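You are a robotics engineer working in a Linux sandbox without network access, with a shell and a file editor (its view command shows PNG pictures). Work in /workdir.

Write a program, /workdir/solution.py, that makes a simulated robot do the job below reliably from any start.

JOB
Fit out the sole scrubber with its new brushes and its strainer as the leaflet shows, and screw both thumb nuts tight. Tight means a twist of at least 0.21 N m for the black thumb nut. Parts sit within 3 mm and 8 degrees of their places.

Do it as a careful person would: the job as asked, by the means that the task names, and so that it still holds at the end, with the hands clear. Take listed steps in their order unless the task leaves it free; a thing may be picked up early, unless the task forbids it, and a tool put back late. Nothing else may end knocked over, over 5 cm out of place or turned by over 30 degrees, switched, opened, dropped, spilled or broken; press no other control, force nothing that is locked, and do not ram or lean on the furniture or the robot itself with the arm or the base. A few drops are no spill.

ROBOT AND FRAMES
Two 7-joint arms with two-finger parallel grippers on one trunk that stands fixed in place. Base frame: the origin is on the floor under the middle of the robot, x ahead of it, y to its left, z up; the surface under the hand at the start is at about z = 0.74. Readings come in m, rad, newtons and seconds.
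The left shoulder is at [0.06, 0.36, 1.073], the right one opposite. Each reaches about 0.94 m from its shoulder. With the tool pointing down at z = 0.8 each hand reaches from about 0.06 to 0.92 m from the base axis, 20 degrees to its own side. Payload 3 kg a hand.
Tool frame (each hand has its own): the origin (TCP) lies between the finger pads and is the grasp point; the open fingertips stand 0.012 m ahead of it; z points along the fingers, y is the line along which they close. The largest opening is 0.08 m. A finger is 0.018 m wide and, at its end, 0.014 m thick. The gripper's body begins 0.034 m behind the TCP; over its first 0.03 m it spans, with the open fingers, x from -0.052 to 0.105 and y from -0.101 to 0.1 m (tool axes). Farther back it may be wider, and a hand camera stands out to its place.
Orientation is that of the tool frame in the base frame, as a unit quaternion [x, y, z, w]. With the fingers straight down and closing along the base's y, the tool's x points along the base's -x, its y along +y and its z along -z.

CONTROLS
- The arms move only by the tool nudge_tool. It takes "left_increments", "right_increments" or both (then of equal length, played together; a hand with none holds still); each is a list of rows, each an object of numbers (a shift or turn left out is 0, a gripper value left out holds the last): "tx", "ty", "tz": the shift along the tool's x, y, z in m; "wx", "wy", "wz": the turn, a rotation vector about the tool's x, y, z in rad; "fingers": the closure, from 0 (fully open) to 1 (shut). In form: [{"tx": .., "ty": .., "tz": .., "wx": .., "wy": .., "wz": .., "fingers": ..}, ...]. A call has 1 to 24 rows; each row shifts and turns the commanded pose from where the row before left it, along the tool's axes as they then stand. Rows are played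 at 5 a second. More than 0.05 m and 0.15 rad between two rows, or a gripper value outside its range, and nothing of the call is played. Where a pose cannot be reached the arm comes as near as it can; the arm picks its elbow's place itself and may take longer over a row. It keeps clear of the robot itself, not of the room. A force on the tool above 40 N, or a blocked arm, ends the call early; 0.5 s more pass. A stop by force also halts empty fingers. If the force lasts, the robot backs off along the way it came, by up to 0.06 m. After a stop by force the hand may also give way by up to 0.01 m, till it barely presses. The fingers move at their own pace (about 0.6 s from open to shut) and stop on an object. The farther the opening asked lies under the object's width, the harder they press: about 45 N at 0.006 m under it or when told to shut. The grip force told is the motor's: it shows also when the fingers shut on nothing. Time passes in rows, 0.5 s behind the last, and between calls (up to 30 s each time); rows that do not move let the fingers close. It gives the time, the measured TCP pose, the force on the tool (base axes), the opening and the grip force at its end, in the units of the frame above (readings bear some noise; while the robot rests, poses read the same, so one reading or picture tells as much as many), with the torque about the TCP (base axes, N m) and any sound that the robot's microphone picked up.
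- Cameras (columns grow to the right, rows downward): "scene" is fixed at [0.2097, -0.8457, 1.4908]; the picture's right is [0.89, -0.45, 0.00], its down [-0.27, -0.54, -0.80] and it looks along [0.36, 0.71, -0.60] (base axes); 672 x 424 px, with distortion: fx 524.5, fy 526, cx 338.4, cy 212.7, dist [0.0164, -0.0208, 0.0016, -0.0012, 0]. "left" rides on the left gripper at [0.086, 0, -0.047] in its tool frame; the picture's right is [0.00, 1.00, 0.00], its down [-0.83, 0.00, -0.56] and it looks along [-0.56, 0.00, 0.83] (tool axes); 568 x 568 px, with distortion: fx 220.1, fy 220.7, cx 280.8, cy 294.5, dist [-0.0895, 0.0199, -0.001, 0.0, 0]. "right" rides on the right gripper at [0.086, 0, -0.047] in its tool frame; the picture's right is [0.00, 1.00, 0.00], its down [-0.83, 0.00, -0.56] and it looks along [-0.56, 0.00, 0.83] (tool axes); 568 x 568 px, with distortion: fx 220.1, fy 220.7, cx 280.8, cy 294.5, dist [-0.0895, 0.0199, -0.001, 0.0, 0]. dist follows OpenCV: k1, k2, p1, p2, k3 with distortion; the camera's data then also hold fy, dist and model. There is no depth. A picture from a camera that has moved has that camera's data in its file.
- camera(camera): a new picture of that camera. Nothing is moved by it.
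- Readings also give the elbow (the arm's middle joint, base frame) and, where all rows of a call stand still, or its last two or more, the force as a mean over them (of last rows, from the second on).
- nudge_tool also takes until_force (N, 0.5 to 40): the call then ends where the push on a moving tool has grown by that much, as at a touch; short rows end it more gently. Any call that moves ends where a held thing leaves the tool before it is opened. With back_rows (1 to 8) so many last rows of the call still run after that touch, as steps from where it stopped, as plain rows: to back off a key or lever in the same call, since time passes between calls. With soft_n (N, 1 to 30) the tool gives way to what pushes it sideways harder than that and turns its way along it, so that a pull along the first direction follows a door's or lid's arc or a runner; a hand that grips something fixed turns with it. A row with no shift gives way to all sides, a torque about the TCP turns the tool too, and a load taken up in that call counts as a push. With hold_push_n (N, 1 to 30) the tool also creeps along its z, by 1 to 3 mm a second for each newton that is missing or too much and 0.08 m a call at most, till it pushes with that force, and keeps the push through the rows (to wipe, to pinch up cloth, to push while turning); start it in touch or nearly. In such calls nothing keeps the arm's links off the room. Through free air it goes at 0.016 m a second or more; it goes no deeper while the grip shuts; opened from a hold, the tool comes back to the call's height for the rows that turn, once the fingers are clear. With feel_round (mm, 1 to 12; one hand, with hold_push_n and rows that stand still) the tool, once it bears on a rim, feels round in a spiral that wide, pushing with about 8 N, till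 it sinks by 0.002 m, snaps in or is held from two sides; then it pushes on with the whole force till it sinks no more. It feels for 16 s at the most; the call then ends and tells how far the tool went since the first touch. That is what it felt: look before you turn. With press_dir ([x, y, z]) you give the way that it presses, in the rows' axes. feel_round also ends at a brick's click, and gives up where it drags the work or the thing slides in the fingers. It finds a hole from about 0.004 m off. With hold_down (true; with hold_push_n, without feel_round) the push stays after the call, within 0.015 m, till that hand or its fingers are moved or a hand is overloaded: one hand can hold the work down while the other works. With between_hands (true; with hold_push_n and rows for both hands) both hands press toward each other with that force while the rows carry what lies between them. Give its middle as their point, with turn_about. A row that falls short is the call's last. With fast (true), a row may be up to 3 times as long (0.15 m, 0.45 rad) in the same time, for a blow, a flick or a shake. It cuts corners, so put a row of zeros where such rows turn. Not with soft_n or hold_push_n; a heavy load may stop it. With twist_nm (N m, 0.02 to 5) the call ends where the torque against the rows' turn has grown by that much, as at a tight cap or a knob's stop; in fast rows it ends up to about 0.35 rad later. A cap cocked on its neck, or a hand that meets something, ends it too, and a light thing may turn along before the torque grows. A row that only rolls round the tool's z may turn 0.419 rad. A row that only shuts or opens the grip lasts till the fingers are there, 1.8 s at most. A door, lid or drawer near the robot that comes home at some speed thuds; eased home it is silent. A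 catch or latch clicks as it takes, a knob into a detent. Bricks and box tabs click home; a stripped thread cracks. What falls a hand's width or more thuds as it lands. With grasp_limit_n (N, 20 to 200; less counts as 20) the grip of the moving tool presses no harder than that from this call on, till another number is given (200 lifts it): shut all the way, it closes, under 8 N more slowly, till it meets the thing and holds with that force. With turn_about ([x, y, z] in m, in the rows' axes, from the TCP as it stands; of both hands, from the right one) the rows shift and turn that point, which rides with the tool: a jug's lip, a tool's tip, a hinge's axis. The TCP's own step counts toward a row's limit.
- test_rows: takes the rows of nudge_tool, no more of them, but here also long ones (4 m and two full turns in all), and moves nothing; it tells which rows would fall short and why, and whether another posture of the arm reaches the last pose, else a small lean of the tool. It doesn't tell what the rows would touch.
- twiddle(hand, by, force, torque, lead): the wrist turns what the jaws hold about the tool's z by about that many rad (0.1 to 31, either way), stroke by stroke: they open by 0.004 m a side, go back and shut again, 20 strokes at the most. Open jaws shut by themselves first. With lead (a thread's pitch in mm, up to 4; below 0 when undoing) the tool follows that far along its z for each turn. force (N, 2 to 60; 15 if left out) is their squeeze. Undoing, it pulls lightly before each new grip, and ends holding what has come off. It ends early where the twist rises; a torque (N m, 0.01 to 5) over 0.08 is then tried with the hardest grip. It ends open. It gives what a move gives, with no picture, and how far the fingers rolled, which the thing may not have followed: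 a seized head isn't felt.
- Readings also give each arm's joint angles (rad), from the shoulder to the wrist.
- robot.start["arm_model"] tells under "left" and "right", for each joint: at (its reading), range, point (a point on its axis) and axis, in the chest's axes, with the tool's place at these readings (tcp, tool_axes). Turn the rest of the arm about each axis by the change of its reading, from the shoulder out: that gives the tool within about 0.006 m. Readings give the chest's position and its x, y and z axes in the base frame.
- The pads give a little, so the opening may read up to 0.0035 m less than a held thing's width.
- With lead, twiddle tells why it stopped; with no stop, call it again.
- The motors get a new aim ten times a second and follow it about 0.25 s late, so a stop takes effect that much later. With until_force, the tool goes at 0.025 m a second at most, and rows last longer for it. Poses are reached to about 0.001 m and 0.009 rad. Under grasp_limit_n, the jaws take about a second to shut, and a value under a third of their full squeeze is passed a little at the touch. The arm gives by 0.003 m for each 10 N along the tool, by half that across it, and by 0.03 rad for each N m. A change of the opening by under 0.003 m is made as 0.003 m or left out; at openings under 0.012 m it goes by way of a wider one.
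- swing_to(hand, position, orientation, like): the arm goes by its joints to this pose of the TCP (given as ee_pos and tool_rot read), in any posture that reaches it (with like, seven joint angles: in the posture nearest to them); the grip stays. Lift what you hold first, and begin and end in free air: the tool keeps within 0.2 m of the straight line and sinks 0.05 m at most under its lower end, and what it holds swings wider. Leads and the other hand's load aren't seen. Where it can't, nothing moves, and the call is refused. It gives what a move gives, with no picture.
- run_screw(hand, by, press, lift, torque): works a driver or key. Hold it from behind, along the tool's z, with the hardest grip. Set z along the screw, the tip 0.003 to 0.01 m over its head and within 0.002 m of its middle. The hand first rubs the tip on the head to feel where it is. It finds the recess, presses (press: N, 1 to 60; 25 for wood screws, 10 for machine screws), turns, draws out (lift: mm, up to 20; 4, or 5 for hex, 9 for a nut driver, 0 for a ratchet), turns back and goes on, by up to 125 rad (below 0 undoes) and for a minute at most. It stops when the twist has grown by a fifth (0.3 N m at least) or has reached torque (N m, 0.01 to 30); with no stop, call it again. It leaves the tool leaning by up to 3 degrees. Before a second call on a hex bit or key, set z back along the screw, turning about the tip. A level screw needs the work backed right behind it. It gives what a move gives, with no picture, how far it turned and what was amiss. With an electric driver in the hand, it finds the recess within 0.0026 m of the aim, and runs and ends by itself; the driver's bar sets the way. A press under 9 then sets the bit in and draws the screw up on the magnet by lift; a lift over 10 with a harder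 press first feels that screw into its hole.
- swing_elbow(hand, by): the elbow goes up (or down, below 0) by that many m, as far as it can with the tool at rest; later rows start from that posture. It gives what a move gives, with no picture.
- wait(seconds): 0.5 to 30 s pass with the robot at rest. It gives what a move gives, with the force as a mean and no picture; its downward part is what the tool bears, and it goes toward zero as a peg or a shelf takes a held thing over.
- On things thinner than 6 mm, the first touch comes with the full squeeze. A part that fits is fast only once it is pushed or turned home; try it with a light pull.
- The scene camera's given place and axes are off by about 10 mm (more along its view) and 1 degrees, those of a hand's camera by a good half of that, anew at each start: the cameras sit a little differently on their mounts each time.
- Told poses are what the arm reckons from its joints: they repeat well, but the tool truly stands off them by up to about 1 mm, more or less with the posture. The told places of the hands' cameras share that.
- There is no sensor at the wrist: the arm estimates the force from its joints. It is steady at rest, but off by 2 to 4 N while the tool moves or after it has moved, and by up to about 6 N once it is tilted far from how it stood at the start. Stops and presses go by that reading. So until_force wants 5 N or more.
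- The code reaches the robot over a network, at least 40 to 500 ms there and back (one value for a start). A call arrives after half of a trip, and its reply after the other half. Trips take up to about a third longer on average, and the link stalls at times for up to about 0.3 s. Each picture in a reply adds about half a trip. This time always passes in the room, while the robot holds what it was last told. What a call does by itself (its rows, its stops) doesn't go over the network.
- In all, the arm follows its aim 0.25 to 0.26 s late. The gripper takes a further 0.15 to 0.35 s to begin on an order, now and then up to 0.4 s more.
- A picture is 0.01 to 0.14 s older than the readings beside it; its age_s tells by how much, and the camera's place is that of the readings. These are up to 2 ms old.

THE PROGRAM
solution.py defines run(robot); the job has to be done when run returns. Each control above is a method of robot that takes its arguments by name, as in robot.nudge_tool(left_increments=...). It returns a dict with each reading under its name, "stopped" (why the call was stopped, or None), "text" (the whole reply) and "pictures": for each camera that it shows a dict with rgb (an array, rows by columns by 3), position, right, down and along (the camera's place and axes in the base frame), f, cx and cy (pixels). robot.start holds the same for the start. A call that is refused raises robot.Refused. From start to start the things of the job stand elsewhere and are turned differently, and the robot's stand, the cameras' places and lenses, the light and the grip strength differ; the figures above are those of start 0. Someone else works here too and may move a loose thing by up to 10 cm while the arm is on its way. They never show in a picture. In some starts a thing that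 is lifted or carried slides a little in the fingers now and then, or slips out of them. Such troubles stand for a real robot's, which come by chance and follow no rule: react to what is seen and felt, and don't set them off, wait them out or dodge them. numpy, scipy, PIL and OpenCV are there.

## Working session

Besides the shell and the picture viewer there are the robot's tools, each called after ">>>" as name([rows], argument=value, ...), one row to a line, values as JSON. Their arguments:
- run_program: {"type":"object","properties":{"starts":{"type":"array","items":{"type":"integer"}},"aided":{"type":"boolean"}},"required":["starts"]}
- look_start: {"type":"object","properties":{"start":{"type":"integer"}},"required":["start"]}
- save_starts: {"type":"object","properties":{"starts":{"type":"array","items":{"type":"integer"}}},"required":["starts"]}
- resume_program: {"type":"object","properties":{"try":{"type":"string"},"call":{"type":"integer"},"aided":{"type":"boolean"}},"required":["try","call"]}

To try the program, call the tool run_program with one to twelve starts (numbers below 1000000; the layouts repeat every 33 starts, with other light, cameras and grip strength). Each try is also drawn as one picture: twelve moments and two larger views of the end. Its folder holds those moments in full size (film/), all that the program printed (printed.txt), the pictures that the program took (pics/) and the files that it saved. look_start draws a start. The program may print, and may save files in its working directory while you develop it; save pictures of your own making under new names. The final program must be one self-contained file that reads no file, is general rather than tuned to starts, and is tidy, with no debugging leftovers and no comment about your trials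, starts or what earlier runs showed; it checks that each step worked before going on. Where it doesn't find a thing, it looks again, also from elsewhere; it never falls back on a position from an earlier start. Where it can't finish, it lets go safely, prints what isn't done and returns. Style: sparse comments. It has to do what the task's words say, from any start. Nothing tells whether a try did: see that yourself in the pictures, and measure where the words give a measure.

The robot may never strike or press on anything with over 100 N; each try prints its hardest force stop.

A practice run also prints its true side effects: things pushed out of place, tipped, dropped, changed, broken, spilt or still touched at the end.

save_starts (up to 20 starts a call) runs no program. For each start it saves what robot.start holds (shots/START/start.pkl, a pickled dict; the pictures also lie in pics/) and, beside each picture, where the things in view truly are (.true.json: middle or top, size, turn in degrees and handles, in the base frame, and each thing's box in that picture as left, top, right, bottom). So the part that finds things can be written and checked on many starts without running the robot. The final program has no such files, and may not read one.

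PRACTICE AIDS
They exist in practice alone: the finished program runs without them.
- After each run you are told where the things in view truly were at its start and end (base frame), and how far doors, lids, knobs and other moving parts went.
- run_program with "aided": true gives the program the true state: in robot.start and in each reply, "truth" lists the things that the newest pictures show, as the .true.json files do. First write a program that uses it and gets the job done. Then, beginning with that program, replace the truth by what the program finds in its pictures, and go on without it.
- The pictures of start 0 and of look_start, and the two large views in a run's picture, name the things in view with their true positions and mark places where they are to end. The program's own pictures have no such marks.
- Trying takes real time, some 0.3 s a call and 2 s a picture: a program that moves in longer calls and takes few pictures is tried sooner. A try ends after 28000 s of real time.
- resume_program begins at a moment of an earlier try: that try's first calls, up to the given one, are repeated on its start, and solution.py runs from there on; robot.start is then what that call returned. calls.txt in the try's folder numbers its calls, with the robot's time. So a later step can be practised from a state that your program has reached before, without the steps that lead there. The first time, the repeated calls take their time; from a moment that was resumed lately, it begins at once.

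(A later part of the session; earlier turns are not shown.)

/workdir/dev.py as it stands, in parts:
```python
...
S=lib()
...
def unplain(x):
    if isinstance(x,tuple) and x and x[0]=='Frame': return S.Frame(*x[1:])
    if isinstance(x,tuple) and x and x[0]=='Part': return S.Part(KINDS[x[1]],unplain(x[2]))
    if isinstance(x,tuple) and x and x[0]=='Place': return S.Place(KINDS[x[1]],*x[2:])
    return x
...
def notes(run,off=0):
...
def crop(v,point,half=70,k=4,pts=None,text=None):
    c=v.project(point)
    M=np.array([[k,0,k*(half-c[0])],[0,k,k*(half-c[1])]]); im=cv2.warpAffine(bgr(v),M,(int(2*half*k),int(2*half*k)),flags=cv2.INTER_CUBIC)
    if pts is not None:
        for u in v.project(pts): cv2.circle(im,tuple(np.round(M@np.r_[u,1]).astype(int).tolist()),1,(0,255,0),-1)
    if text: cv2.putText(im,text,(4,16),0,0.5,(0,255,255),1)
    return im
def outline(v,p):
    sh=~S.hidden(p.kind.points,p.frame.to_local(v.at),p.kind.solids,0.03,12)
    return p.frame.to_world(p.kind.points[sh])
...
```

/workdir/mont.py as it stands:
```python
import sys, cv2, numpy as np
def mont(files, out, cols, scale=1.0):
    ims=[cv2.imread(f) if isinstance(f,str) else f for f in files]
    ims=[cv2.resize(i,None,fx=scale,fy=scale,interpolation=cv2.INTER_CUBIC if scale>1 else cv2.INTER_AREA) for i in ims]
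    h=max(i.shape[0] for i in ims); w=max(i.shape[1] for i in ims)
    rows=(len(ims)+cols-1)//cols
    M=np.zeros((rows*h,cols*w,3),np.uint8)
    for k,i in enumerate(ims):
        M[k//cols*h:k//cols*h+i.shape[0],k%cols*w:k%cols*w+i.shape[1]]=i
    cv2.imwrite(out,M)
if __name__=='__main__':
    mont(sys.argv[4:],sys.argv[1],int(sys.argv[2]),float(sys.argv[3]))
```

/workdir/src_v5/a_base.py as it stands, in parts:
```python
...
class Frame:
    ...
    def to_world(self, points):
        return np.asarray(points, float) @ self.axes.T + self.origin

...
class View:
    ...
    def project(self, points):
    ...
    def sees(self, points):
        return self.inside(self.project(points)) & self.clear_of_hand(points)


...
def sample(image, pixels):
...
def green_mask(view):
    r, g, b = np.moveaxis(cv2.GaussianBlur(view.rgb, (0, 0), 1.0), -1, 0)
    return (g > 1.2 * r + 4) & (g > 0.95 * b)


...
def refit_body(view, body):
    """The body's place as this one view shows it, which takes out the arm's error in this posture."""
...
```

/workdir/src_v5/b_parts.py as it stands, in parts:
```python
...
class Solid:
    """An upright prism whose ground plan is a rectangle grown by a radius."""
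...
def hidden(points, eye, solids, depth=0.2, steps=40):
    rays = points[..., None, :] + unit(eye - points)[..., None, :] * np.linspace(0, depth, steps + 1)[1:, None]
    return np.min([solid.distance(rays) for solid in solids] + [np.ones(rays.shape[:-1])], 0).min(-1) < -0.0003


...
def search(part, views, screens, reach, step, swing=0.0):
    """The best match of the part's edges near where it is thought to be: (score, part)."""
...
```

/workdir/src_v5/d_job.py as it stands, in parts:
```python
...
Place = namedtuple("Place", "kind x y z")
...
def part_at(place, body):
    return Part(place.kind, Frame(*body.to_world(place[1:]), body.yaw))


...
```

```bash
cd /workdir && cat src/b_parts.py
```

```text
# ---------------------------------------------------------------- shapes

class Solid:
    """An upright prism whose ground plan is a rectangle grown by a radius."""

    def __init__(self, radius, bottom, top, half=(0.0, 0.0), frame=Frame(0, 0, 0, 0)):
        self.radius, self.bottom, self.top, self.half, self.frame = radius, bottom, top, np.array(half), frame
        self.highest = frame.origin[2] + top

    def at(self, frame):
        return Solid(self.radius, self.bottom, self.top, self.half, frame)

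    def distance(self, points):
        p = self.frame.to_local(points)
        dx, dy = np.abs(p[..., 0]) - self.half[0], np.abs(p[..., 1]) - self.half[1]
        return corner(corner(dx, dy) - self.radius, np.maximum(p[..., 2] - self.top, self.bottom - p[..., 2]))

    def rim(self, z):
        """Points round the prism at that height, with their tangents."""
        if not self.half.any():
            angle = np.linspace(0, 2 * np.pi, 16 if self.radius < 0.01 else 32, endpoint=False)
            normals = np.c_[np.cos(angle), np.sin(angle), 0 * angle]
            return self.radius * normals + z * UP, np.cross(UP, normals)
        points, tangents = [], []
        for axis, sign in product((0, 1), (-1, 1)):
            middle, along = sign * np.eye(3)[axis] * (self.half[axis] + self.radius), np.eye(3)[1 - axis]
            for share in np.linspace(-0.9, 0.9, 12):
                points.append(middle + along * share * self.half[1 - axis] + z * UP)
                tangents.append(along)
        return np.array(points), np.array(tangents)


class Leaflet:
    """The board behind the scrubber; it leans back from the middle of its lower edge."""
    HALF_WIDTH, LENGTH, LEAN = 0.21, 0.3, 0.47

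    def __init__(self, frame):
        self.frame, self.highest = frame, frame.origin[2] + self.LENGTH

    def distance(self, points):
        x, y, z = np.moveaxis(self.frame.to_local(points), -1, 0)
        steepest = self.LEAN - 0.05
        front = z * np.sin(steepest) - x * np.cos(steepest)
        return corner(corner(front, z - self.LENGTH * np.cos(steepest)), np.abs(y) - self.HALF_WIDTH) - 0.002


def corner(a, b):
    """The distance from the meet of two square-standing half spaces, given the distance from each."""
    return np.hypot(np.maximum(a, 0), np.maximum(b, 0)) + np.minimum(np.maximum(a, b), 0)


def foot(body):
    return Solid(0, -BODY_HEIGHT, 0.008 - BODY_HEIGHT, BODY_HALF + [0, FOOT], body)


def hidden(points, eye, solids, depth=0.2, steps=40):
    rays = points[..., None, :] + unit(eye - points)[..., None, :] * np.linspace(0, depth, steps + 1)[1:, None]
    return np.min([solid.distance(rays) for solid in solids] + [np.ones(rays.shape[:-1])], 0).min(-1) < -0.0003


class Kind:
    """A sort of part, measured in mm from the middle of its underside.

    Sections are (radius, bottom, top), the widest first. The tint is its colour over the table's;
    on a patchy part it changes much with the view. The leans are the angles in degrees at which it
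    can come to rest after a fall. A blind bore shows on the underside only; a fuzzy outline is faint.
    """

    def __init__(self, name, sections, grip_height, width, tint, leans, bore=6.5, blind=False, half=(0, 0),
                 patchy=False, fuzzy=False):
        self.name, self.grip_height, self.width = name, grip_height * MM, width * MM
        self.tint, self.patchy, self.fuzzy, self.round = np.array(tint), patchy, fuzzy, not any(half)
        self.falls = [turn(int(self.round), np.radians(lean)) for lean in leans]
        self.reversible = 180 not in leans
        self.solids = [Solid(*np.multiply(section, MM), np.multiply(half, MM)) for section in sections]
        self.height = max(solid.top for solid in self.solids)
        widest = self.solids[0]
        self.radius = widest.radius + np.hypot(*widest.half)
        self.hull = Solid(widest.radius, 0, self.height, widest.half)
        self.waist = (widest.bottom + widest.top) / 2 if self.round else self.height / 2
        rims = [widest.rim(widest.bottom), widest.rim(widest.top)]
        rims += [solid.rim(solid.top if solid.top > widest.top else solid.bottom) for solid in self.solids[1:]]
        ends = (0,) if blind else (0, self.height)
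        rims += [Solid(bore * MM, 0, 0).rim(z) for z in ends if bore]
        self.points, self.tangents = (np.concatenate(column) for column in zip(*rims))
        self.face = widest.rim(widest.top)[0] * [0.75, 0.75, 1]

    def flanks(self, eye):
        """Points on the lines where a round part's wall turns away from the eye."""
        side = unit(np.cross(UP, eye))
        return np.array([sign * solid.radius * side + z * UP for solid in self.solids for sign in (-1, 1)
                         for z in np.arange(solid.bottom + MM, solid.top, 0.002)])


RING = [(28, 0, 19), (13, 19, 20)]
STRAINER = Kind("strainer", [(15, 0, 10), (6.7, 10, 28)], 25.5, 13, (0.58, 0.55, 0.62), (90, 115, 180),
                bore=0, patchy=True)
STRIP = Kind("red strip brush", [(2.7, 1.2, 13.3), (0, 13.3, 33)], 31, 29.2, (0.5, 0.18, 0.17), (-94, 94, 180),
             bore=0, half=(47, 12), patchy=True)
DISC = Kind("splash disc", [(28, 0, 3), (12.5, 3, 14)], 16.5, 24.6, (0.67, 0.72, 0.85), (180,))
BLACK_RING = Kind("black ring", RING, 15.5, 56, (0.16, 0.15, 0.18), (90,), fuzzy=True)
BLUE_RING = Kind("blue ring", RING, 15.5, 56, (0.2, 0.36, 0.8), (90,), fuzzy=True)
WHITE_RING = Kind("white ring", RING, 15.5, 56, (0.86, 0.89, 0.99), (90,), fuzzy=True)
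SPACER = Kind("spacer", [(12, 0, 14)], 15, 23, (1.1, 0.77, 0.36), (90,))
FLANGE = Kind("clamp flange", [(20, 0, 8.5), (16, 8.5, 12)], 13.5, 38.2, (0.85, 0.72, 0.85), (90, 180), patchy=True)
NUT = Kind("thumb nut", [(16, 4.5, 19.2), (9.5, 0, 4.5)], 17, 30.7, (0.3, 0.3, 0.34), (90, 180), bore=4.5, blind=True)
ON_END = turn(1, np.radians(94))
STACK = (DISC, BLACK_RING, SPACER, BLUE_RING, SPACER, WHITE_RING, FLANGE, NUT)


class Part:
    """A part where it lies. A fallen strip is righted in two grips, by way of standing on its end."""

    def __init__(self, kind, frame):
        self.kind, self.frame = kind, frame
        self.hull = kind.hull.at(frame)
        self.middle = frame.to_world(kind.height / 2 * UP)
        self.upright = frame.lie is UPRIGHT
        self.on_side = abs(frame.lie[2, 2]) < 0.7
        self.any_yaw = kind.round and not self.on_side
        self.needs_upending = kind is STRIP and not self.upright and frame.lie is not ON_END
        self.width = kind.width if self.upright else np.ptp(kind.points @ frame.lie[1])
        self.spot = at_height(self.middle, frame.origin[2] + (kind.points @ frame.lie[2]).min() * (not self.upright))
        self.on_deck = self.spot[2] > TABLE_Z + BODY_HEIGHT / 2


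def resting(kind, spot, yaw=0.0, lie=UPRIGHT):
    """The part as it rests with its middle over the spot."""
    x, y, _ = spot - turn(2, yaw) @ lie @ UP * kind.height / 2
    lowest = 0.0 if lie is UPRIGHT else (kind.points @ lie[2]).min()
    return Part(kind, Frame(x, y, spot[2] - lowest, yaw, lie))


# ---------------------------------------------------------------- finding things

LEAST_SCORE = 0.2


def grid(reach, step):
    steps = np.arange(-reach, reach + step / 2, step)
    return np.array([(x, y, 0) for x, y in product(steps, steps)])


def edge_votes(view, field, points, tangents, shifts):
    """How well the picture's edges run along the given ones, for each shift and point."""
    along = unit(view.project(points + MM * tangents) - view.project(points))
    wanted = np.c_[along[:, 1] ** 2 - along[:, 0] ** 2, -2 * along[:, 0] * along[:, 1]]
    return (sample(field, view.project(points + shifts[:, None]))[..., :2] * wanted).sum(-1)


def mean_vote(part, view, points, tangents, shifts, screens):
    """A strip's bristles are all edges, so only its red silhouette counts."""
    kind, frame, eye = part.kind, part.frame, part.frame.to_local(view.at)
    shown = ~hidden(points, eye, kind.solids, 0.03, 12)
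    if kind is STRIP:
        shown &= ~hidden(points, eye, kind.solids, -0.03, 12)
    points, tangents = frame.to_world(points[shown]), tangents[shown] @ frame.axes.T
    shown = view.sees(points) & ~hidden(points, view.at, screens)
    if 2 * shown.sum() <= len(shown):
        return None
    field = view.red_edges if kind is STRIP else view.edges
    return edge_votes(view, field, points[shown], tangents[shown], shifts).mean(-1)


def edge_match(part, view, shifts, screens):
    """The score for each shift, or None. Seen edge-on, rims match any straight line, so the flanks must too."""
    kind = part.kind
    rims = mean_vote(part, view, kind.points, kind.tangents, shifts, screens)
    if rims is None or not (kind.round and part.on_side):
        return rims
    points = kind.flanks(part.frame.to_local(view.at))
    flanks = mean_vote(part, view, points, np.broadcast_to(UP, points.shape), shifts, screens)
    return None if flanks is None else np.minimum(0.7 * rims + 0.3 * flanks, 0.3 * rims + 0.7 * flanks)


def search(part, views, screens, reach, step, swing=0.0):
    """The best match of the part's edges near where it is thought to be: (score, part)."""
    best, shifts = (0.0, part), grid(reach, step)
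    turns = 0 if part.any_yaw else int(np.ceil(swing * part.kind.radius / step / 1.5))
    for angle in np.linspace(-swing, swing, 2 * turns + 1) * (turns > 0):
        arm = part.middle - part.frame.origin
        turned = Part(part.kind, part.frame.moved(arm - turn(2, angle) @ arm, angle))
        scores = [s for s in (edge_match(turned, view, shifts, screens) for view in views) if s is not None]
        if scores and np.mean(scores, 0).max() > best[0]:
            scores = np.mean(scores, 0)
            best = scores.max(), Part(part.kind, turned.frame.moved(shifts[scores.argmax()]))
    return best


def colour_at(view, points, screens):
    shown = ~hidden(points, view.at, screens)
    return np.median(sample(view.rgb, view.project(points[shown] if shown.any() else points)), 0)


def colour_match(part, views, screens):
    kind = part.kind
    face = part.frame.to_world(kind.face)
    around = part.middle + Solid(kind.radius + 0.014, 0, 0).rim(-kind.height / 2)[0]
    tints = [colour_at(view, face, screens) / (colour_at(view, around, screens) + 1) for view in views]
    off = np.log((np.median(tints, 0) + 0.1) / (kind.tint + 0.1))
    bright, hue = (0.9, 0.45) if kind.patchy or part.on_side else (0.5, 0.3)
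    return np.exp(-0.5 * (off.mean() / bright) ** 2 - 0.5 * ((off - off.mean()) ** 2).sum() / hue ** 2)


def locate(part, views, screens, reach, swing=0.15):
    """Fit the part to the views, from coarse to fine: (score, part)."""
    lever = part.kind.radius
    for level in ((reach, 0.002, swing), (0.003, 0.0007, 0.0025 / lever), (0.0008, 0.0002, 0.0006 / lever)):
        score, part = search(part, views, screens, *level)
        if score < 0.1:
            return 0.0, part
    return score * (1 if part.on_deck else colour_match(part, views, screens)), part


def locate_fallen(part, views, screens):
    """Fit the part in each of the ways it can lie after a fall, and return the best fit."""
    kind = part.kind
    lies = [UPRIGHT, *kind.falls] + [ON_END] * (part.frame.lie is ON_END)
    fits = [locate(resting(kind, part.spot, part.frame.yaw, lie), views, screens, 0.016, np.pi if kind.round else 0.15)
            for lie in lies]
#D    DEBUG['fits'] = fits
    return max(fits, key=lambda fit: fit[0] * (1.1 if fit[1].upright else 1))


def nearest_views(views, spot, deck, count=4):
    point = spot + 0.012 * UP
    usable = [v for v in views if v.sees(point) and not hidden(point, v.at, [deck])]
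    return sorted(usable, key=lambda v: np.linalg.norm(v.at - point) ** 2 / (v.at - point)[2])[:count]


def find_leaflet(views, body):
    side, up = np.eye(3)[1], turn(1, Leaflet.LEAN) @ UP
    share, half = np.linspace(0.05, 0.95, 12)[:, None], Leaflet.HALF_WIDTH * side
    points = np.r_[share * half, -share * half, half + 0.2 * share * up, 0.2 * share * up - half]
    tangents = np.repeat([side, up], 24, 0)
    outside = points + 0.02 * np.repeat([-np.eye(3)[0], -np.eye(3)[0], side, -side], 12, 0)
    frame = Frame(*body.to_world([0.27, 0, -BODY_HEIGHT]), body.yaw)
    for blur, reach, step, swing in ((4, 0.16, 0.01, 0.16), (1.5, 0.012, 0.003, 0.04)):
        fields = [cv2.GaussianBlur(view.edges, (0, 0), blur) for view in views]
        shifts, found = grid(reach, step), []
        for yaw in frame.yaw + np.linspace(-swing, swing, 9):
            turned, votes = Frame(*frame.origin, yaw), []
            for view, field in zip(views, fields):
                shown = view.sees(turned.to_world(points))
                on, off = (edge_votes(view, field, turned.to_world(p[shown]), tangents[shown] @ turned.axes.T, shifts)
                           for p in (points, outside))
                votes.append(on - np.abs(off))
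            scores = np.concatenate(votes, 1).mean(1)
            found.append((scores.max(), *(frame.origin + shifts[scores.argmax()]), yaw))
        score, frame = max(found)[0], Frame(*max(found)[1:])
    return Leaflet(frame) if score > 0.15 else None


def plan_view(views, z, deck):
    """The table from above, merged from all views: (points, edge strength, colour)."""
    x, y = np.meshgrid(np.arange(0.28, 1.04, 0.003), np.arange(-0.675, 0.675, 0.003), indexing="ij")
    points = np.stack([x, y, np.full_like(x, z)], -1)
    total, weights = 0, 1e-9
    for view in views:
        rays, pixels = view.at - points, view.project(points)
        weight = view.sees(points) * (rays[..., 2] / (rays * rays).sum(-1)) ** 3
        if z < deck.frame.origin[2]:
            weight *= deck.distance(points + rays * ((deck.frame.origin[2] - z) / rays[..., 2:])) > 0.003
        strength = cv2.GaussianBlur(sample(view.edges[..., 2], pixels), (0, 0), 2.0)
        total = total + weight[..., None] * np.log(np.dstack([strength + 0.02, sample(view.rgb, pixels) + 10]))
        weights = weights + weight
    merged = np.exp(total / weights[..., None]) * (weights > 1e-3)[..., None]
    return points, merged[..., 0].astype(np.float32), merged[..., 1:]


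def table_top(strength):
    """The hull of the large plain areas, which leaves out the table's edges and the floor."""
    plain = strength < np.percentile(strength, 60) + 0.05
    _, labels, stats, _ = cv2.connectedComponentsWithStats(plain.astype(np.uint8))
    large = plain & (stats[labels, 4] > 0.1 * plain.size)
    hull = cv2.convexHull(np.argwhere(large if large.any() else plain)[:, ::-1])
    return cv2.fillConvexPoly(np.zeros(plain.shape), hull, 1) > 0


def likely_parts(views, kinds, deck, known):
    """A guess wherever something of a kind's size lies on the table, apart from the known things."""
    points, strength, colour = plan_view(views, deck.frame.origin[2] - BODY_HEIGHT + 0.012, deck)
    points = points - 0.012 * UP
    free = np.min([thing.distance(points) for thing in known], 0) > 0.008
    free &= table_top(strength)
    strength = (strength - cv2.morphologyEx(strength, cv2.MORPH_OPEN, np.ones((33, 33)))) * free
    for kind in dict.fromkeys(kind for kind in kinds if kind.round):
        blobs = cv2.GaussianBlur(strength, (0, 0), 0.5 * kind.radius / 0.003)
        peaks = free & (blobs == cv2.dilate(blobs, np.ones((7, 7)))) & (blobs > 0.06)
        yield from (resting(kind, spot) for spot in points[peaks])
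    if STRIP in kinds:
        red = free & (colour[..., 0] > 1.8 * colour[..., 1]) & (colour[..., 2] < 1.3 * colour[..., 1])
        count, labels = cv2.connectedComponents(red.astype(np.uint8))
        for blob in (points[labels == label] for label in range(1, count)):
            if 150 < len(blob) < 1200:
                yield resting(STRIP, blob.mean(0), long_axis(blob[:, :2]))


def parts_on_deck(views, kinds, deck, known):
    """A guess wherever most views miss the deck's green, apart from the known things."""
    x, y = np.meshgrid(*(np.arange(0.003 - half, half - 0.002, 0.003) for half in BODY_HALF))
    points = deck.frame.to_world(np.stack([x, y, np.full_like(x, 0.003)], -1))
    near = [thing for thing in known if thing.distance(points).min() < 0.03]
    votes = np.zeros(x.shape)
    for view in views:
        green = sample(green_mask(view).astype(np.float32), view.project(points))
        votes += (0.4 - green) * (view.sees(points) & ~hidden(points, view.at, near, 0.12, 20))
    covered = (votes > 0.3) & (np.min([thing.distance(points) for thing in near], 0) > 0.004)
    count, labels = cv2.connectedComponents(cv2.morphologyEx(covered.astype(np.uint8), cv2.MORPH_OPEN, np.ones((3, 3))))
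#D    DEBUG['covered'] = covered; DEBUG['votes'] = votes
    blobs = [points[labels == label] - 0.003 * UP for label in range(1, count)]
    return [resting(kind, blob.mean(0), long_axis(blob[:, :2])) for blob in blobs for kind in kinds]


def find_parts(views, kinds, upset, earlier, fixtures):
    """One part for each of the kinds, as far as seen; for the upset kinds, candidates in any lie."""
    deck, *known = fixtures
    guesses = [*earlier, *likely_parts(views, kinds, deck, known)]
    found = [locate(part, nearest_views(views, part.spot, deck), [deck], 0.022) for part in guesses]
    others = [part for part in share_out(apart(found, known), kinds) if part.kind not in upset]
    known += [part.hull for part in others]
    guesses = [*(part for part in earlier if part.kind in upset), *likely_parts(views, upset, deck, known),
               *parts_on_deck(views, upset, deck, known)]
    found = [locate_fallen(part, nearest_views(views, part.spot, deck), [deck]) for part in guesses]
    return others + share_out(apart(found, known), 6 * upset, 0.6 * LEAST_SCORE)


def apart(found, things):
    """Those fits that leave room for the things; on the crowded deck, the whole outline has to."""
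    def room(part):
        if part.on_deck:
            return min(thing.distance(part.frame.to_world(part.kind.points)).min() for thing in things) + 0.002
        return min(thing.distance(part.spot + 0.005 * UP) for thing in things) - 0.005

    return [(score, part) for score, part in found if room(part) > 0]


def share_out(found, kinds, least=LEAST_SCORE):
    """Give each kind its own spot so that the scores add up to the most."""
    spots = []
    for score, part in sorted(found, key=lambda item: -item[0]):
        for spot in spots:
            if next(iter(spot.values()))[1].hull.distance(part.middle) < 0.008:
                spot.setdefault(part.kind, (score, part))
                break
        else:
            spots.append({part.kind: (score, part)})
    scores = np.array([[spot.get(kind, [0])[0] for spot in spots] for kind in kinds]).reshape(len(kinds), len(spots))
    pairs = zip(*linear_sum_assignment(scores, maximize=True))
#D    DEBUG['spots'] = spots; DEBUG['found'] = found
    return [spots[j][kinds[i]][1] for i, j in pairs if scores[i, j] > least]
```

```bash
cd /workdir && cat > t20.py <<'EOF'
from dev import *
ims=[]
for run in ('041_start176','041_start166','041_start169','041_start177'):
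    for n in notes(run):
        if n['label']=='done' and n.place.kind is S.STRAINER:
            v=n.v; body=S.refit_body(v,n.body); seat=S.part_at(n.place,body); deck=S.Solid(0,-S.BODY_HEIGHT,0,S.BODY_HALF,n.body)
            sc,p=S.search(seat,[v],[deck],0.002,0.0007)
            pts=outline(v,p); pts=pts[~S.hidden(pts,v.at,[deck])]
            ims.append(crop(v,seat.middle,35,6,None,run+' %.2f'%sc)); ims.append(crop(v,seat.middle,35,6,pts))
mont(ims,'v/a.png',4)
EOF
python t20.py; grep -n "POCKET_DEPTH\|DRAIN" src/a_base.py
```

```text
29:DRAIN = (-0.058, 0.0)
34:POCKET_DEPTH = 0.0105
```

View /workdir/v/a.png

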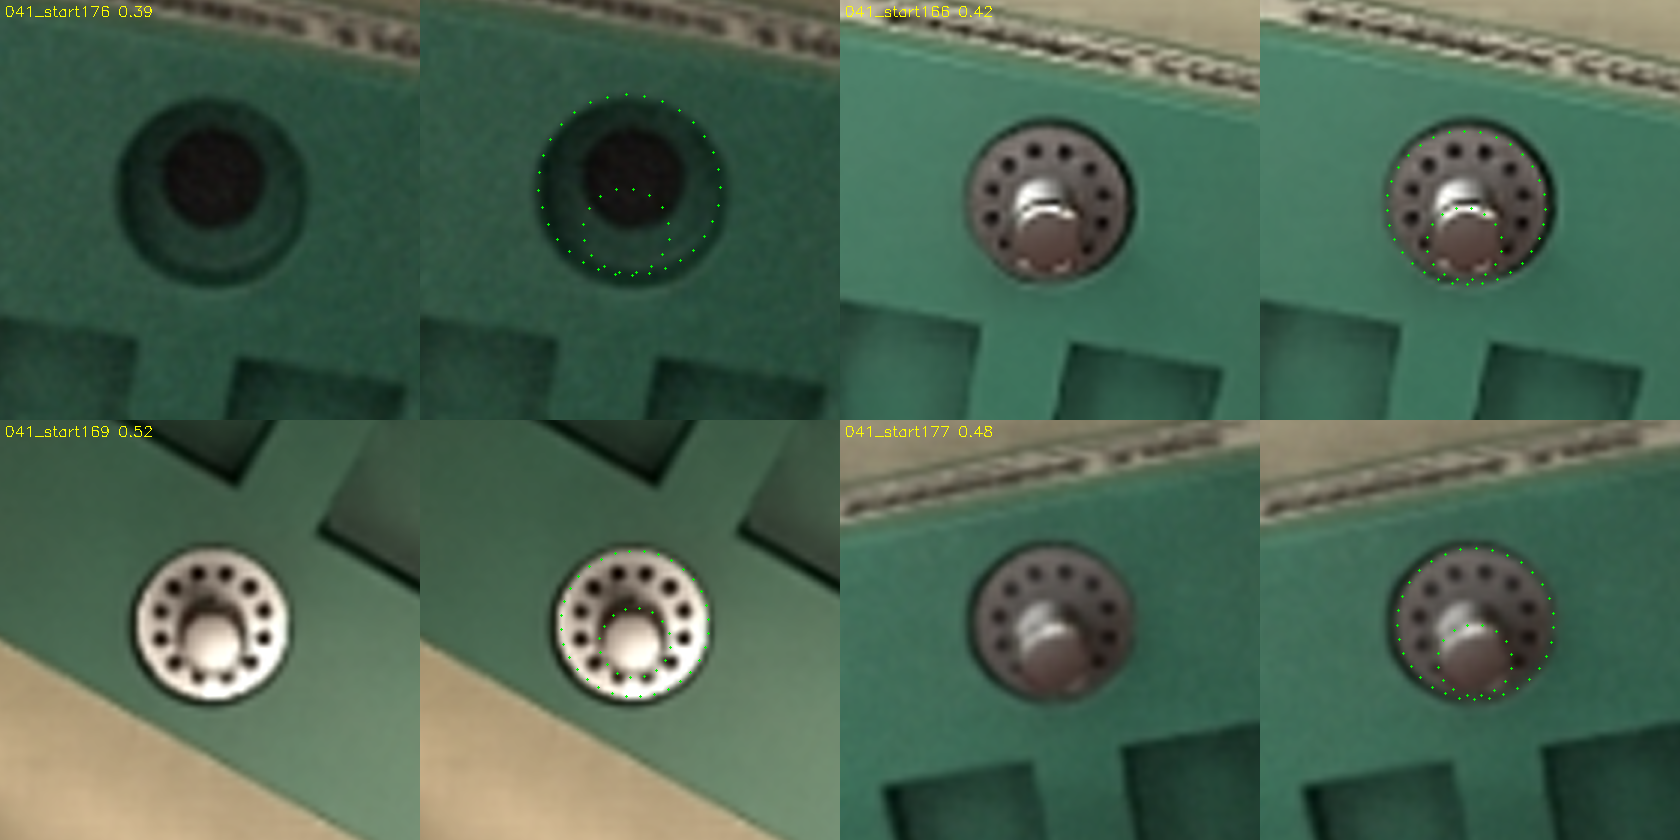

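```bash
cd /workdir && cat src/a_base.py
```

```text
"""Fit out the sole scrubber as its leaflet shows and screw both thumb nuts tight.

Both hand cameras are first calibrated on the scrubber's body. Each part is then found, taken,
felt into its place and checked there before the next one is begun. A part that has moved or
fallen is sought again and, where need be, first set upright on a free spot of the table.
"""
from collections import namedtuple
from functools import cached_property
from itertools import combinations, compress, permutations, product

import cv2
import numpy as np
from scipy.ndimage import gaussian_filter1d, map_coordinates
from scipy.optimize import least_squares, linear_sum_assignment
from scipy.spatial.transform import Rotation

MM = 0.001
UP = np.array([0.0, 0.0, 1.0])
UPRIGHT = np.eye(3)
DOWN = np.diag([-1.0, 1.0, -1.0])
CAMERA_AT = np.array([0.0855, 0.0, -0.0475])
CAMERA_AXES = np.array([[0.0, -0.8269, -0.5624], [1.0, 0.0, 0.0], [0.0, -0.5624, 0.8269]])
TABLE_Z = 0.74

# The scrubber, from the middle of its deck; x points from the drain to the back.
BODY_HALF = np.array([0.0817, 0.1243])
BODY_HEIGHT = 0.05
FOOT = 0.02
DRAIN = (-0.058, 0.0)
SLOTS = ((0.02, 0.025), (0.02, -0.025))
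SPINDLES = ((0.02, 0.082), (0.02, -0.082))
SPINDLE_HEIGHT = 0.128
SHAFT_HEIGHT = 0.114
POCKET_DEPTH = 0.0105

TRAVEL_HEIGHT = 0.24
LOOK_HEIGHT = 0.1
OPEN = 0.08
FELL_SHORT = "the arm fell short"


class Mishap(Exception):
    """A try at a step that went wrong; the step can be tried again."""


class Trouble(Exception):
    """A step that cannot be finished."""


def turn(axis, angle):
    return Rotation.from_rotvec(np.outer(angle, np.eye(3)[axis])).as_matrix().reshape(np.shape(angle) + (3, 3))


def tool_axes(pose):
    """A pose is (x, y, z, yaw, tilt, roll); a positive tilt raises the camera's side."""
    pose = np.asarray(pose, float)
    return turn(2, pose[..., 3]) @ turn(1, pose[..., 4]) @ turn(0, pose[..., 5]) @ DOWN


def unit(v):
    return v / np.maximum(np.linalg.norm(v, axis=-1, keepdims=True), 1e-12)


def wrap(angle, period=2 * np.pi):
    return (angle + period / 2) % period - period / 2


def at_height(pose, z):
    return np.r_[pose[:2], z, pose[3:]]


def raised(pose, by):
    return pose + [0, 0, by, 0, 0, 0]


def closure(opening):
    return float(np.clip(1 - opening / OPEN, 0, 1))


class Frame:
    """An origin and a turn about the vertical; the lie tells how a fallen thing is tipped."""

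    def __init__(self, x, y, z, yaw, lie=UPRIGHT):
        self.origin, self.yaw, self.lie = np.array([x, y, z], float), yaw, lie
        self.axes = turn(2, yaw) @ lie

    def moved(self, shift, swing=0.0):
        return Frame(*(self.origin + shift), self.yaw + swing, self.lie)

    def to_world(self, points):
        return np.asarray(points, float) @ self.axes.T + self.origin

    def to_local(self, points):
        return (np.asarray(points, float) - self.origin) @ self.axes


class View:
    """A hand camera's picture with its pose, corrected by the mount's calibration."""

    def __init__(self, picture, mount, hand_open=True):
        self.rgb, self.hand_open = picture["rgb"].astype(np.float32), hand_open
        self.focal = np.array([picture["f"], picture.get("fy", picture["f"])])
        self.centre = np.array([picture["cx"], picture["cy"]])
        self.dist = np.array(picture.get("dist", np.zeros(5)), float)
        u, _, vt = np.linalg.svd(np.array([picture[k] for k in ("right", "down", "along")]).T)
        self.told_axes, self.told_at = u @ vt, np.array(picture["position"], float)
        self.tool = self.told_axes @ CAMERA_AXES.T
        self.tcp = self.told_at - self.tool @ CAMERA_AT
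        self.set_mount(mount)

    def set_mount(self, mount):
        self.at = self.told_at + self.told_axes @ mount[:3]
        self.axes = self.told_axes @ Rotation.from_rotvec(mount[3:6]).as_matrix()

    @cached_property
    def edges(self):
        return edge_field(np.log(self.rgb + 30), 0.02)

    @cached_property
    def red_edges(self):
        r, g, b = np.moveaxis(cv2.GaussianBlur(self.rgb, (0, 0), 0.6), -1, 0)
        return edge_field(np.clip((r - g) / (r + g + 20), 0, 0.4), 0.025)

    def project(self, points):
        c = (np.asarray(points, float) - self.at) @ self.axes
        depth = np.maximum(c[..., 2], 1e-4)
        x, y = np.clip(c[..., 0] / depth, -3, 3), np.clip(c[..., 1] / depth, -3, 3)
        k1, k2, p1, p2, k3 = self.dist
        r = x * x + y * y
        gain = 1 + r * (k1 + r * (k2 + r * k3))
        return np.stack([x * gain + 2 * p1 * x * y + p2 * (r + 2 * x * x),
                         y * gain + 2 * p2 * x * y + p1 * (r + 2 * y * y)], -1) * self.focal + self.centre

    def on_plane(self, pixels, z):
        flat = ((np.asarray(pixels, float) - self.centre) / self.focal).reshape(-1, 1, 2)
        flat = cv2.undistortPointsIter(flat, np.eye(3), self.dist, None, None, (3, 30, 1e-8))[:, 0]
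        rays = np.c_[flat, np.ones(len(flat))] @ self.axes.T
        return self.at + rays * ((z - self.at[2]) / np.minimum(rays[:, 2], -1e-3))[:, None]

    def inside(self, pixels, border=3):
        size = np.array(self.rgb.shape[1::-1])
        return ((pixels > border) & (pixels < size - 1 - border)).all(-1)

    def clear_of_hand(self, points):
        """Whether the line of sight to the points passes in front of the fingers or between them."""
        rays = (np.asarray(points, float) - self.at) @ self.tool
        eye = (self.at - self.tcp) @ self.tool
        crossing = eye + rays * (0.012 - eye[0]) / np.minimum(rays[..., :1], -1e-6)
        between = self.hand_open & (np.abs(crossing[..., 1]) < 0.028) & (crossing[..., 2] > -0.022)
        return between | (crossing[..., 2] > 0.015)

    def sees(self, points):
        return self.inside(self.project(points)) & self.clear_of_hand(points)


def edge_field(image, floor):
    """Per pixel: the edge's doubled direction (cosine, sine) and its strength, all up to 1."""
    gy, gx = np.gradient(np.atleast_3d(cv2.GaussianBlur(image, (0, 0), 0.7)), axis=(0, 1))
    field = np.dstack([(gx * gx - gy * gy).mean(2), (2 * gx * gy).mean(2), (gx * gx + gy * gy).mean(2)])
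    return field / (cv2.dilate(field[..., 2], np.ones((3, 3))) + floor ** 2)[..., None]


def sample(image, pixels):
    flat = np.asarray(pixels, np.float32).reshape(-1, 2)
    rows = len(flat) // 1024 + 1
    grid = np.zeros((rows * 1024, 2), np.float32)
    grid[:len(flat)] = flat
    values = cv2.remap(image, grid.reshape(rows, 1024, 2), None, cv2.INTER_LINEAR,
                       borderMode=cv2.BORDER_REPLICATE)
    return values.reshape(rows * 1024, -1)[:len(flat)].reshape(np.shape(pixels)[:-1] + image.shape[2:])


class Arm:
    """One arm with its camera; keeps track of the commanded pose."""

    def __init__(self, robot, name):
        self.robot, self.name = robot, name
        self.side = 1 if name == "left" else -1
        self.reply = robot.start
        self.mount = np.zeros(6)
        self.shoulder = np.array(robot.start["chest position"]) + robot.start["arm_model"][name]["point"][0]
        self.pose = self.measured()
        self.home, self.home_joints = self.pose, self.read("joint angles")
        self.body = None

    def read(self, what):
        return np.array(self.reply[f"{self.name}_{what}"], float)

    @property
    def table(self):
        return self.body.origin[2] - BODY_HEIGHT

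    @property
    def gap(self):
        return float(self.read("finger_gap"))

    @property
    def holding(self):
        return self.gap > 0.006 and self.read("grasp_force") > 6

    def measured(self):
        axes = Rotation.from_quat(self.read("tool_rot")).as_matrix() @ DOWN
        yaw, tilt, roll = Rotation.from_matrix(axes).as_euler("ZYX")
        position = self.read("ee_pos")
        expected = self.bearing(position) + self.side * self.read("joint angles")[6]
        return np.r_[position, expected + wrap(yaw - expected), tilt, roll]

    def bearing(self, position):
        offset = np.asarray(position)[..., :2] - self.shoulder[:2]
        return np.arctan2(offset[..., 1], offset[..., 0])

    @staticmethod
    def rows(poses):
        axes = tool_axes(poses)
        shifts = np.einsum("nij,ni->nj", axes[:-1], np.diff(poses[:, :3], axis=0))
        turns = Rotation.from_matrix(axes[:-1].transpose(0, 2, 1) @ axes[1:]).as_rotvec()
        return [dict(zip(("tx", "ty", "tz", "wx", "wy", "wz"), map(float, row))) for row in np.c_[shifts, turns]]

    def move(self, *waypoints, step=0.04, opening=None, **options):
        """Go through the waypoints; returns why the arm stopped early, or None."""
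        poses = [self.pose]
        for goal in map(np.asarray, waypoints):
            way = goal - poses[-1]
            count = int(np.ceil(max(np.linalg.norm(way[:3]) / step, np.abs(way[3:]).sum() / 0.135) - 1e-3))
            poses += list(np.linspace(poses[-1], goal, count + 1)[1:])
        if len(poses) == 1:
            poses.append(self.pose)
        if step > 0.015:
            poses.insert(1, 0.7 * poses[0] + 0.3 * poses[1])
            poses.insert(-1, 0.3 * poses[-2] + 0.7 * poses[-1])
        poses = np.array(poses)
        rows = self.rows(poses)
        if opening is not None:
            rows[0]["fingers"] = closure(opening)
        for first in range(0, len(rows), 24):
            self.reply = self.robot.nudge_tool(**{f"{self.name}_increments": rows[first:first + 24]}, **options)
            self.pose = poses[min(first + 24, len(rows))]
            error = self.measured() - self.pose
            if self.reply["stopped"] or np.linalg.norm(error[:3]) > 0.004 or np.linalg.norm(error[3:]) > 0.03:
                self.pose = self.measured()
                return self.reply["stopped"] or FELL_SHORT
            if "until_force" not in options:
                self.pose = self.pose + 0.25 * error
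        return None

    def settle(self, pose):
        """Go to a pose nearby and take out what the joints' friction leaves over."""
        for _ in range(5):
            stopped = self.move(pose, step=0.01)
            error = self.measured() - pose
            if stopped or np.linalg.norm(error * [1, 1, 0, 0.04, 0, 0]) < 0.00055:
                break
            self.pose = pose + 0.7 * error

    def swing_home(self):
        """Take up the first posture again; the elbow wanders over many moves."""
        orientation = Rotation.from_matrix(tool_axes(self.home)).as_quat()
        try:
            self.reply = self.robot.swing_to(hand=self.name, position=self.home[:3].tolist(),
                                             orientation=orientation.tolist(), like=self.home_joints.tolist())
        except self.robot.Refused:
#D            log('  swing refused')
            return
        self.pose = self.measured()

    def fingers(self, opening):
        for _ in range(3):
            self.reply = self.robot.nudge_tool(**{f"{self.name}_increments": [{"fingers": closure(opening)}]})
            if not self.reply["stopped"]:
                return
            self.pose = self.measured()

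    def rest(self):
        self.reply = self.robot.wait(seconds=0.5)

    def look(self):
        self.rest()
        return View(self.robot.camera(camera=self.name)["pictures"][self.name], self.mount, self.gap > OPEN - 0.004)


# ---------------------------------------------------------------- the scrubber's body

def green_mask(view):
    r, g, b = np.moveaxis(cv2.GaussianBlur(view.rgb, (0, 0), 1.0), -1, 0)
    return (g > 1.2 * r + 4) & (g > 0.95 * b)


def long_axis(points):
    x, y = np.linalg.eigh(np.cov(points.T))[1][:, 1]
    return np.arctan2(y, x)


def rough_body(views):
    """The middle of the largest green patch that has the deck's size, or None."""
    found = []
    for view in views:
        count, labels, stats, _ = cv2.connectedComponentsWithStats(green_mask(view).astype(np.uint8))
        for label in 1 + np.argsort(-stats[1:, 4])[:3]:
            pixels = np.argwhere(labels == label)[::3, ::-1]
            points = view.on_plane(pixels, TABLE_Z + 0.8 * BODY_HEIGHT)[:, :2]
            box = cv2.minAreaRect(points.astype(np.float32))
            misfit = np.abs(np.sort(box[1]) - 2 * BODY_HALF - 0.015).sum()
            if misfit < 0.09:
                found.append((misfit, *box[0], wrap(long_axis(cv2.boxPoints(box)) - np.pi / 2, np.pi)))
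    if not found:
        return None
    _, x, y, yaw = min(found)
    return Frame(x, y, TABLE_Z + BODY_HEIGHT, yaw)


def deck_outline(view, body):
    """Points on those edges of the deck that stand against the table, with their outward normals."""
    eye = body.to_local(view.at)
    points, normals = [], []
    for axis in (0, 1):
        for sign in (-1, 1):
            if sign * eye[axis] < BODY_HALF[axis] - 0.008:
                edge = np.zeros((32, 3))
                edge[:, axis] = sign * BODY_HALF[axis]
                edge[:, 1 - axis] = np.linspace(-0.9, 0.9, 32) * BODY_HALF[1 - axis]
                points.append(edge)
                normals.append(np.tile(sign * np.eye(3)[axis], (32, 1)))
    return np.concatenate(points), np.concatenate(normals)


def find_edges(view, channel, points, normals, reach, least):
    """Where the channel falls most steeply along each level normal: (found, pixels, image normals)."""
    pixels = view.project(points)
    along = unit(view.project(points + MM * np.cross(UP, normals)) - pixels)
    across = along[:, ::-1] * [1, -1]
    across *= np.sign(((view.project(points + MM * normals) - pixels) * across).sum(1))[:, None]
    steps = np.arange(-reach, reach + 0.01, 0.25)
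    line = pixels[:, None] + across[:, None] * steps[:, None]
    profile = np.mean([map_coordinates(channel, (line + k * along[:, None]).T[::-1], order=1, mode="nearest").T
                       for k in (-1.5, -0.5, 0.5, 1.5)], 0)
    fall = -4 * gaussian_filter1d(profile, 4, axis=1, order=1, mode="nearest")
    k, n = fall[:, 1:-1].argmax(1) + 1, np.arange(len(points))
    before, peak, after = fall[n, k - 1], fall[n, k], fall[n, k + 1]
    offset = steps[k] + 0.125 * np.clip((before - after) / np.minimum(before - 2 * peak + after, -1e-9), -1, 1)
    found = (peak > least) & (np.abs(steps[k]) < reach - 0.5) & view.sees(points)
    return found, pixels + across * offset[:, None], across


def deck_edges(view, body, reach):
    points, normals = deck_outline(view, body)
    r, g, b = np.moveaxis(view.rgb, -1, 0)
    green = g - r - np.maximum(b - g, 0)
    found, pixels, across = find_edges(view, green, body.to_world(points), normals @ body.axes.T, reach, 4.0)
    return points[found], pixels[found], across[found]


def calibrate(views, body, deck_z=None):
    """Fit the camera's mount and the body's place to the deck's outline in all views."""
    x = np.r_[np.zeros(6), body.origin, body.yaw, 0.0]
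    height, leeway = (body.origin[2], 0.01) if deck_z is None else (deck_z, 0.0001)

    def residuals(x, edges):
        frame, out = Frame(*x[6:10]), []
        for view, (points, pixels, across) in zip(views, edges):
            view.set_mount(x[:6])
            out.append(((view.project(frame.to_world(points)) - pixels) * across).sum(1) + x[10])
        return np.concatenate(out)

    def priors(x):
        return np.r_[x[:3] / 0.05, x[3:6] / 0.1, np.full(9, (x[8] - height) / leeway / 10), x[10]]

    for reach in (32, 20, 10, 5, 4):
        for view in views:
            view.set_mount(x[:6])
        edges = [deck_edges(view, Frame(*x[6:10]), reach) for view in views]
        x = least_squares(lambda x: np.r_[residuals(x, edges), priors(x)], x, loss="soft_l1", f_scale=0.3,
                          x_scale="jac", max_nfev=40).x
    misses = np.abs(residuals(x, edges))
    good = (misses < 0.8).sum() > 50 * len(views) and np.median(misses) < 0.4
    return x[:6], Frame(*x[6:10]), good


def refit_body(view, body):
    """The body's place as this one view shows it, which takes out the arm's error in this posture."""
    x = np.zeros(3)

    def moved(x):
        return body.moved([x[0], x[1], 0], x[2])

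    for reach in (6, 3):
        points, pixels, across = deck_edges(view, moved(x), reach)
        x = least_squares(lambda x: np.r_[((view.project(moved(x).to_world(points)) - pixels) * across).sum(1),
                                          x / [0.002, 0.002, 0.01]],
                          x, loss="cauchy", f_scale=0.4, x_scale=[0.001, 0.001, 0.01]).x
    return moved(x)
```

```bash
cd /workdir && cat > t21.py <<'EOF'
from dev import *
from multiprocessing import Pool
def share(v,part):
    return S.sample(S.green_mask(v).astype(np.float32), v.project(part.frame.to_world(part.kind.face))).mean()
def one(run):
    out=[]
    try: NS=notes(run)
    except Exception as e: return out
    first=True
    for n in NS:
        if n['label']=='done':
            v=n.v; body=S.refit_body(v,n.body); seat=S.part_at(n.place,body)
            out.append((n.place.kind.name,'full',share(v,seat),run))
            if n.place.kind is S.STRAINER:
                for sl in S.SLOTS:
                    p=S.part_at(S.Place(S.STRIP,*sl,-S.POCKET_DEPTH),body); deck=S.Solid(0,-S.BODY_HEIGHT,0,S.BODY_HALF,n.body)
                    out.append((p.kind.name,'empty',share(v,p),run))
        if n['label']=='survey': first=False
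        if n['label']=='sv' and first:
            sv=[m for m in NS if m['label']=='survey'][0]
            b=unplain(sv['job']['bodies'][0]); p=S.part_at(S.Place(S.STRAINER,*S.DRAIN,-S.POCKET_DEPTH),b)
            v=n.v
            if v.sees(p.middle) and np.linalg.norm((v.at-p.middle)[:2])<0.2: out.append(('strainer','empty',share(v,p),run))
    return out
runs=sorted(glob.glob('runs/041_*')+glob.glob('runs/038_*')+glob.glob('runs/035_*')+glob.glob('runs/031_*'))
R=sum(Pool(8).map(one,runs),[])
from collections import defaultdict
D=defaultdict(list)
for k,s,x,r in R: D[k,s].append((round(float(x),2),r[5:]))
for k in D:
    a=sorted(D[k]); print(k,len(a),a[:3],'...',a[-3:])
EOF
python t21.py
```

```text
('strainer', 'empty') 98 [(0.08, '031_start137'), (0.38, '038_start165'), (0.43, '041_start169')] ... [(1.0, '038_start164'), (1.0, '041_start166'), (1.0, '041_start177')]
('strainer', 'full') 47 [(0.0, '031_start132'), (0.0, '031_start133'), (0.0, '031_start134')] ... [(0.0, '041_start175'), (0.0, '041_start177'), (0.86, '041_start176')]
('red strip brush', 'empty') 94 [(1.0, '031_start132'), (1.0, '031_start132'), (1.0, '031_start133')] ... [(1.0, '041_start176'), (1.0, '041_start177'), (1.0, '041_start177')]
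('red strip brush', 'full') 94 [(0.0, '031_start132'), (0.0, '031_start132'), (0.0, '031_start133')] ... [(0.0, '041_start176'), (0.0, '041_start177'), (0.0, '041_start177')]
('splash disc', 'full') 94 [(0.0, '031_start133'), (0.0, '031_start133'), (0.0, '031_start134')] ... [(0.06, '035_start150'), (0.06, '038_start164'), (0.09, '041_start174')]
('black ring', 'full') 93 [(0.0, '031_start132'), (0.0, '031_start132'), (0.0, '031_start133')] ... [(0.0, '041_start177'), (0.0, '041_start177'), (0.04, '041_start174')]
('spacer', 'full') 184 [(0.0, '031_start132'), (0.0, '031_start132'), (0.0, '031_start132')] ... [(0.0, '041_start177'), (0.0, '041_start177'), (0.08, '041_start174')]
('blue ring', 'full') 92 [(0.0, '031_start132'), (0.0, '031_start132'), (0.0, '031_start133')] ... [(0.0, '041_start176'), (0.0, '041_start177'), (0.0, '041_start177')]
('white ring', 'full') 92 [(0.0, '031_start132'), (0.0, '031_start132'), (0.0, '031_start133')] ... [(0.0, '041_start176'), (0.0, '041_start177'), (0.0, '041_start177')]
('clamp flange', 'full') 92 [(0.0, '031_start132'), (0.0, '031_start132'), (0.0, '031_start133')] ... [(0.0, '041_start176'), (0.0, '041_start177'), (0.0, '041_start177')]
('thumb nut', 'full') 90 [(0.0, '031_start132'), (0.0, '031_start132'), (0.0, '031_start133')] ... [(0.0, '041_start176'), (0.0, '041_start177'), (0.0, '041_start177')]
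```

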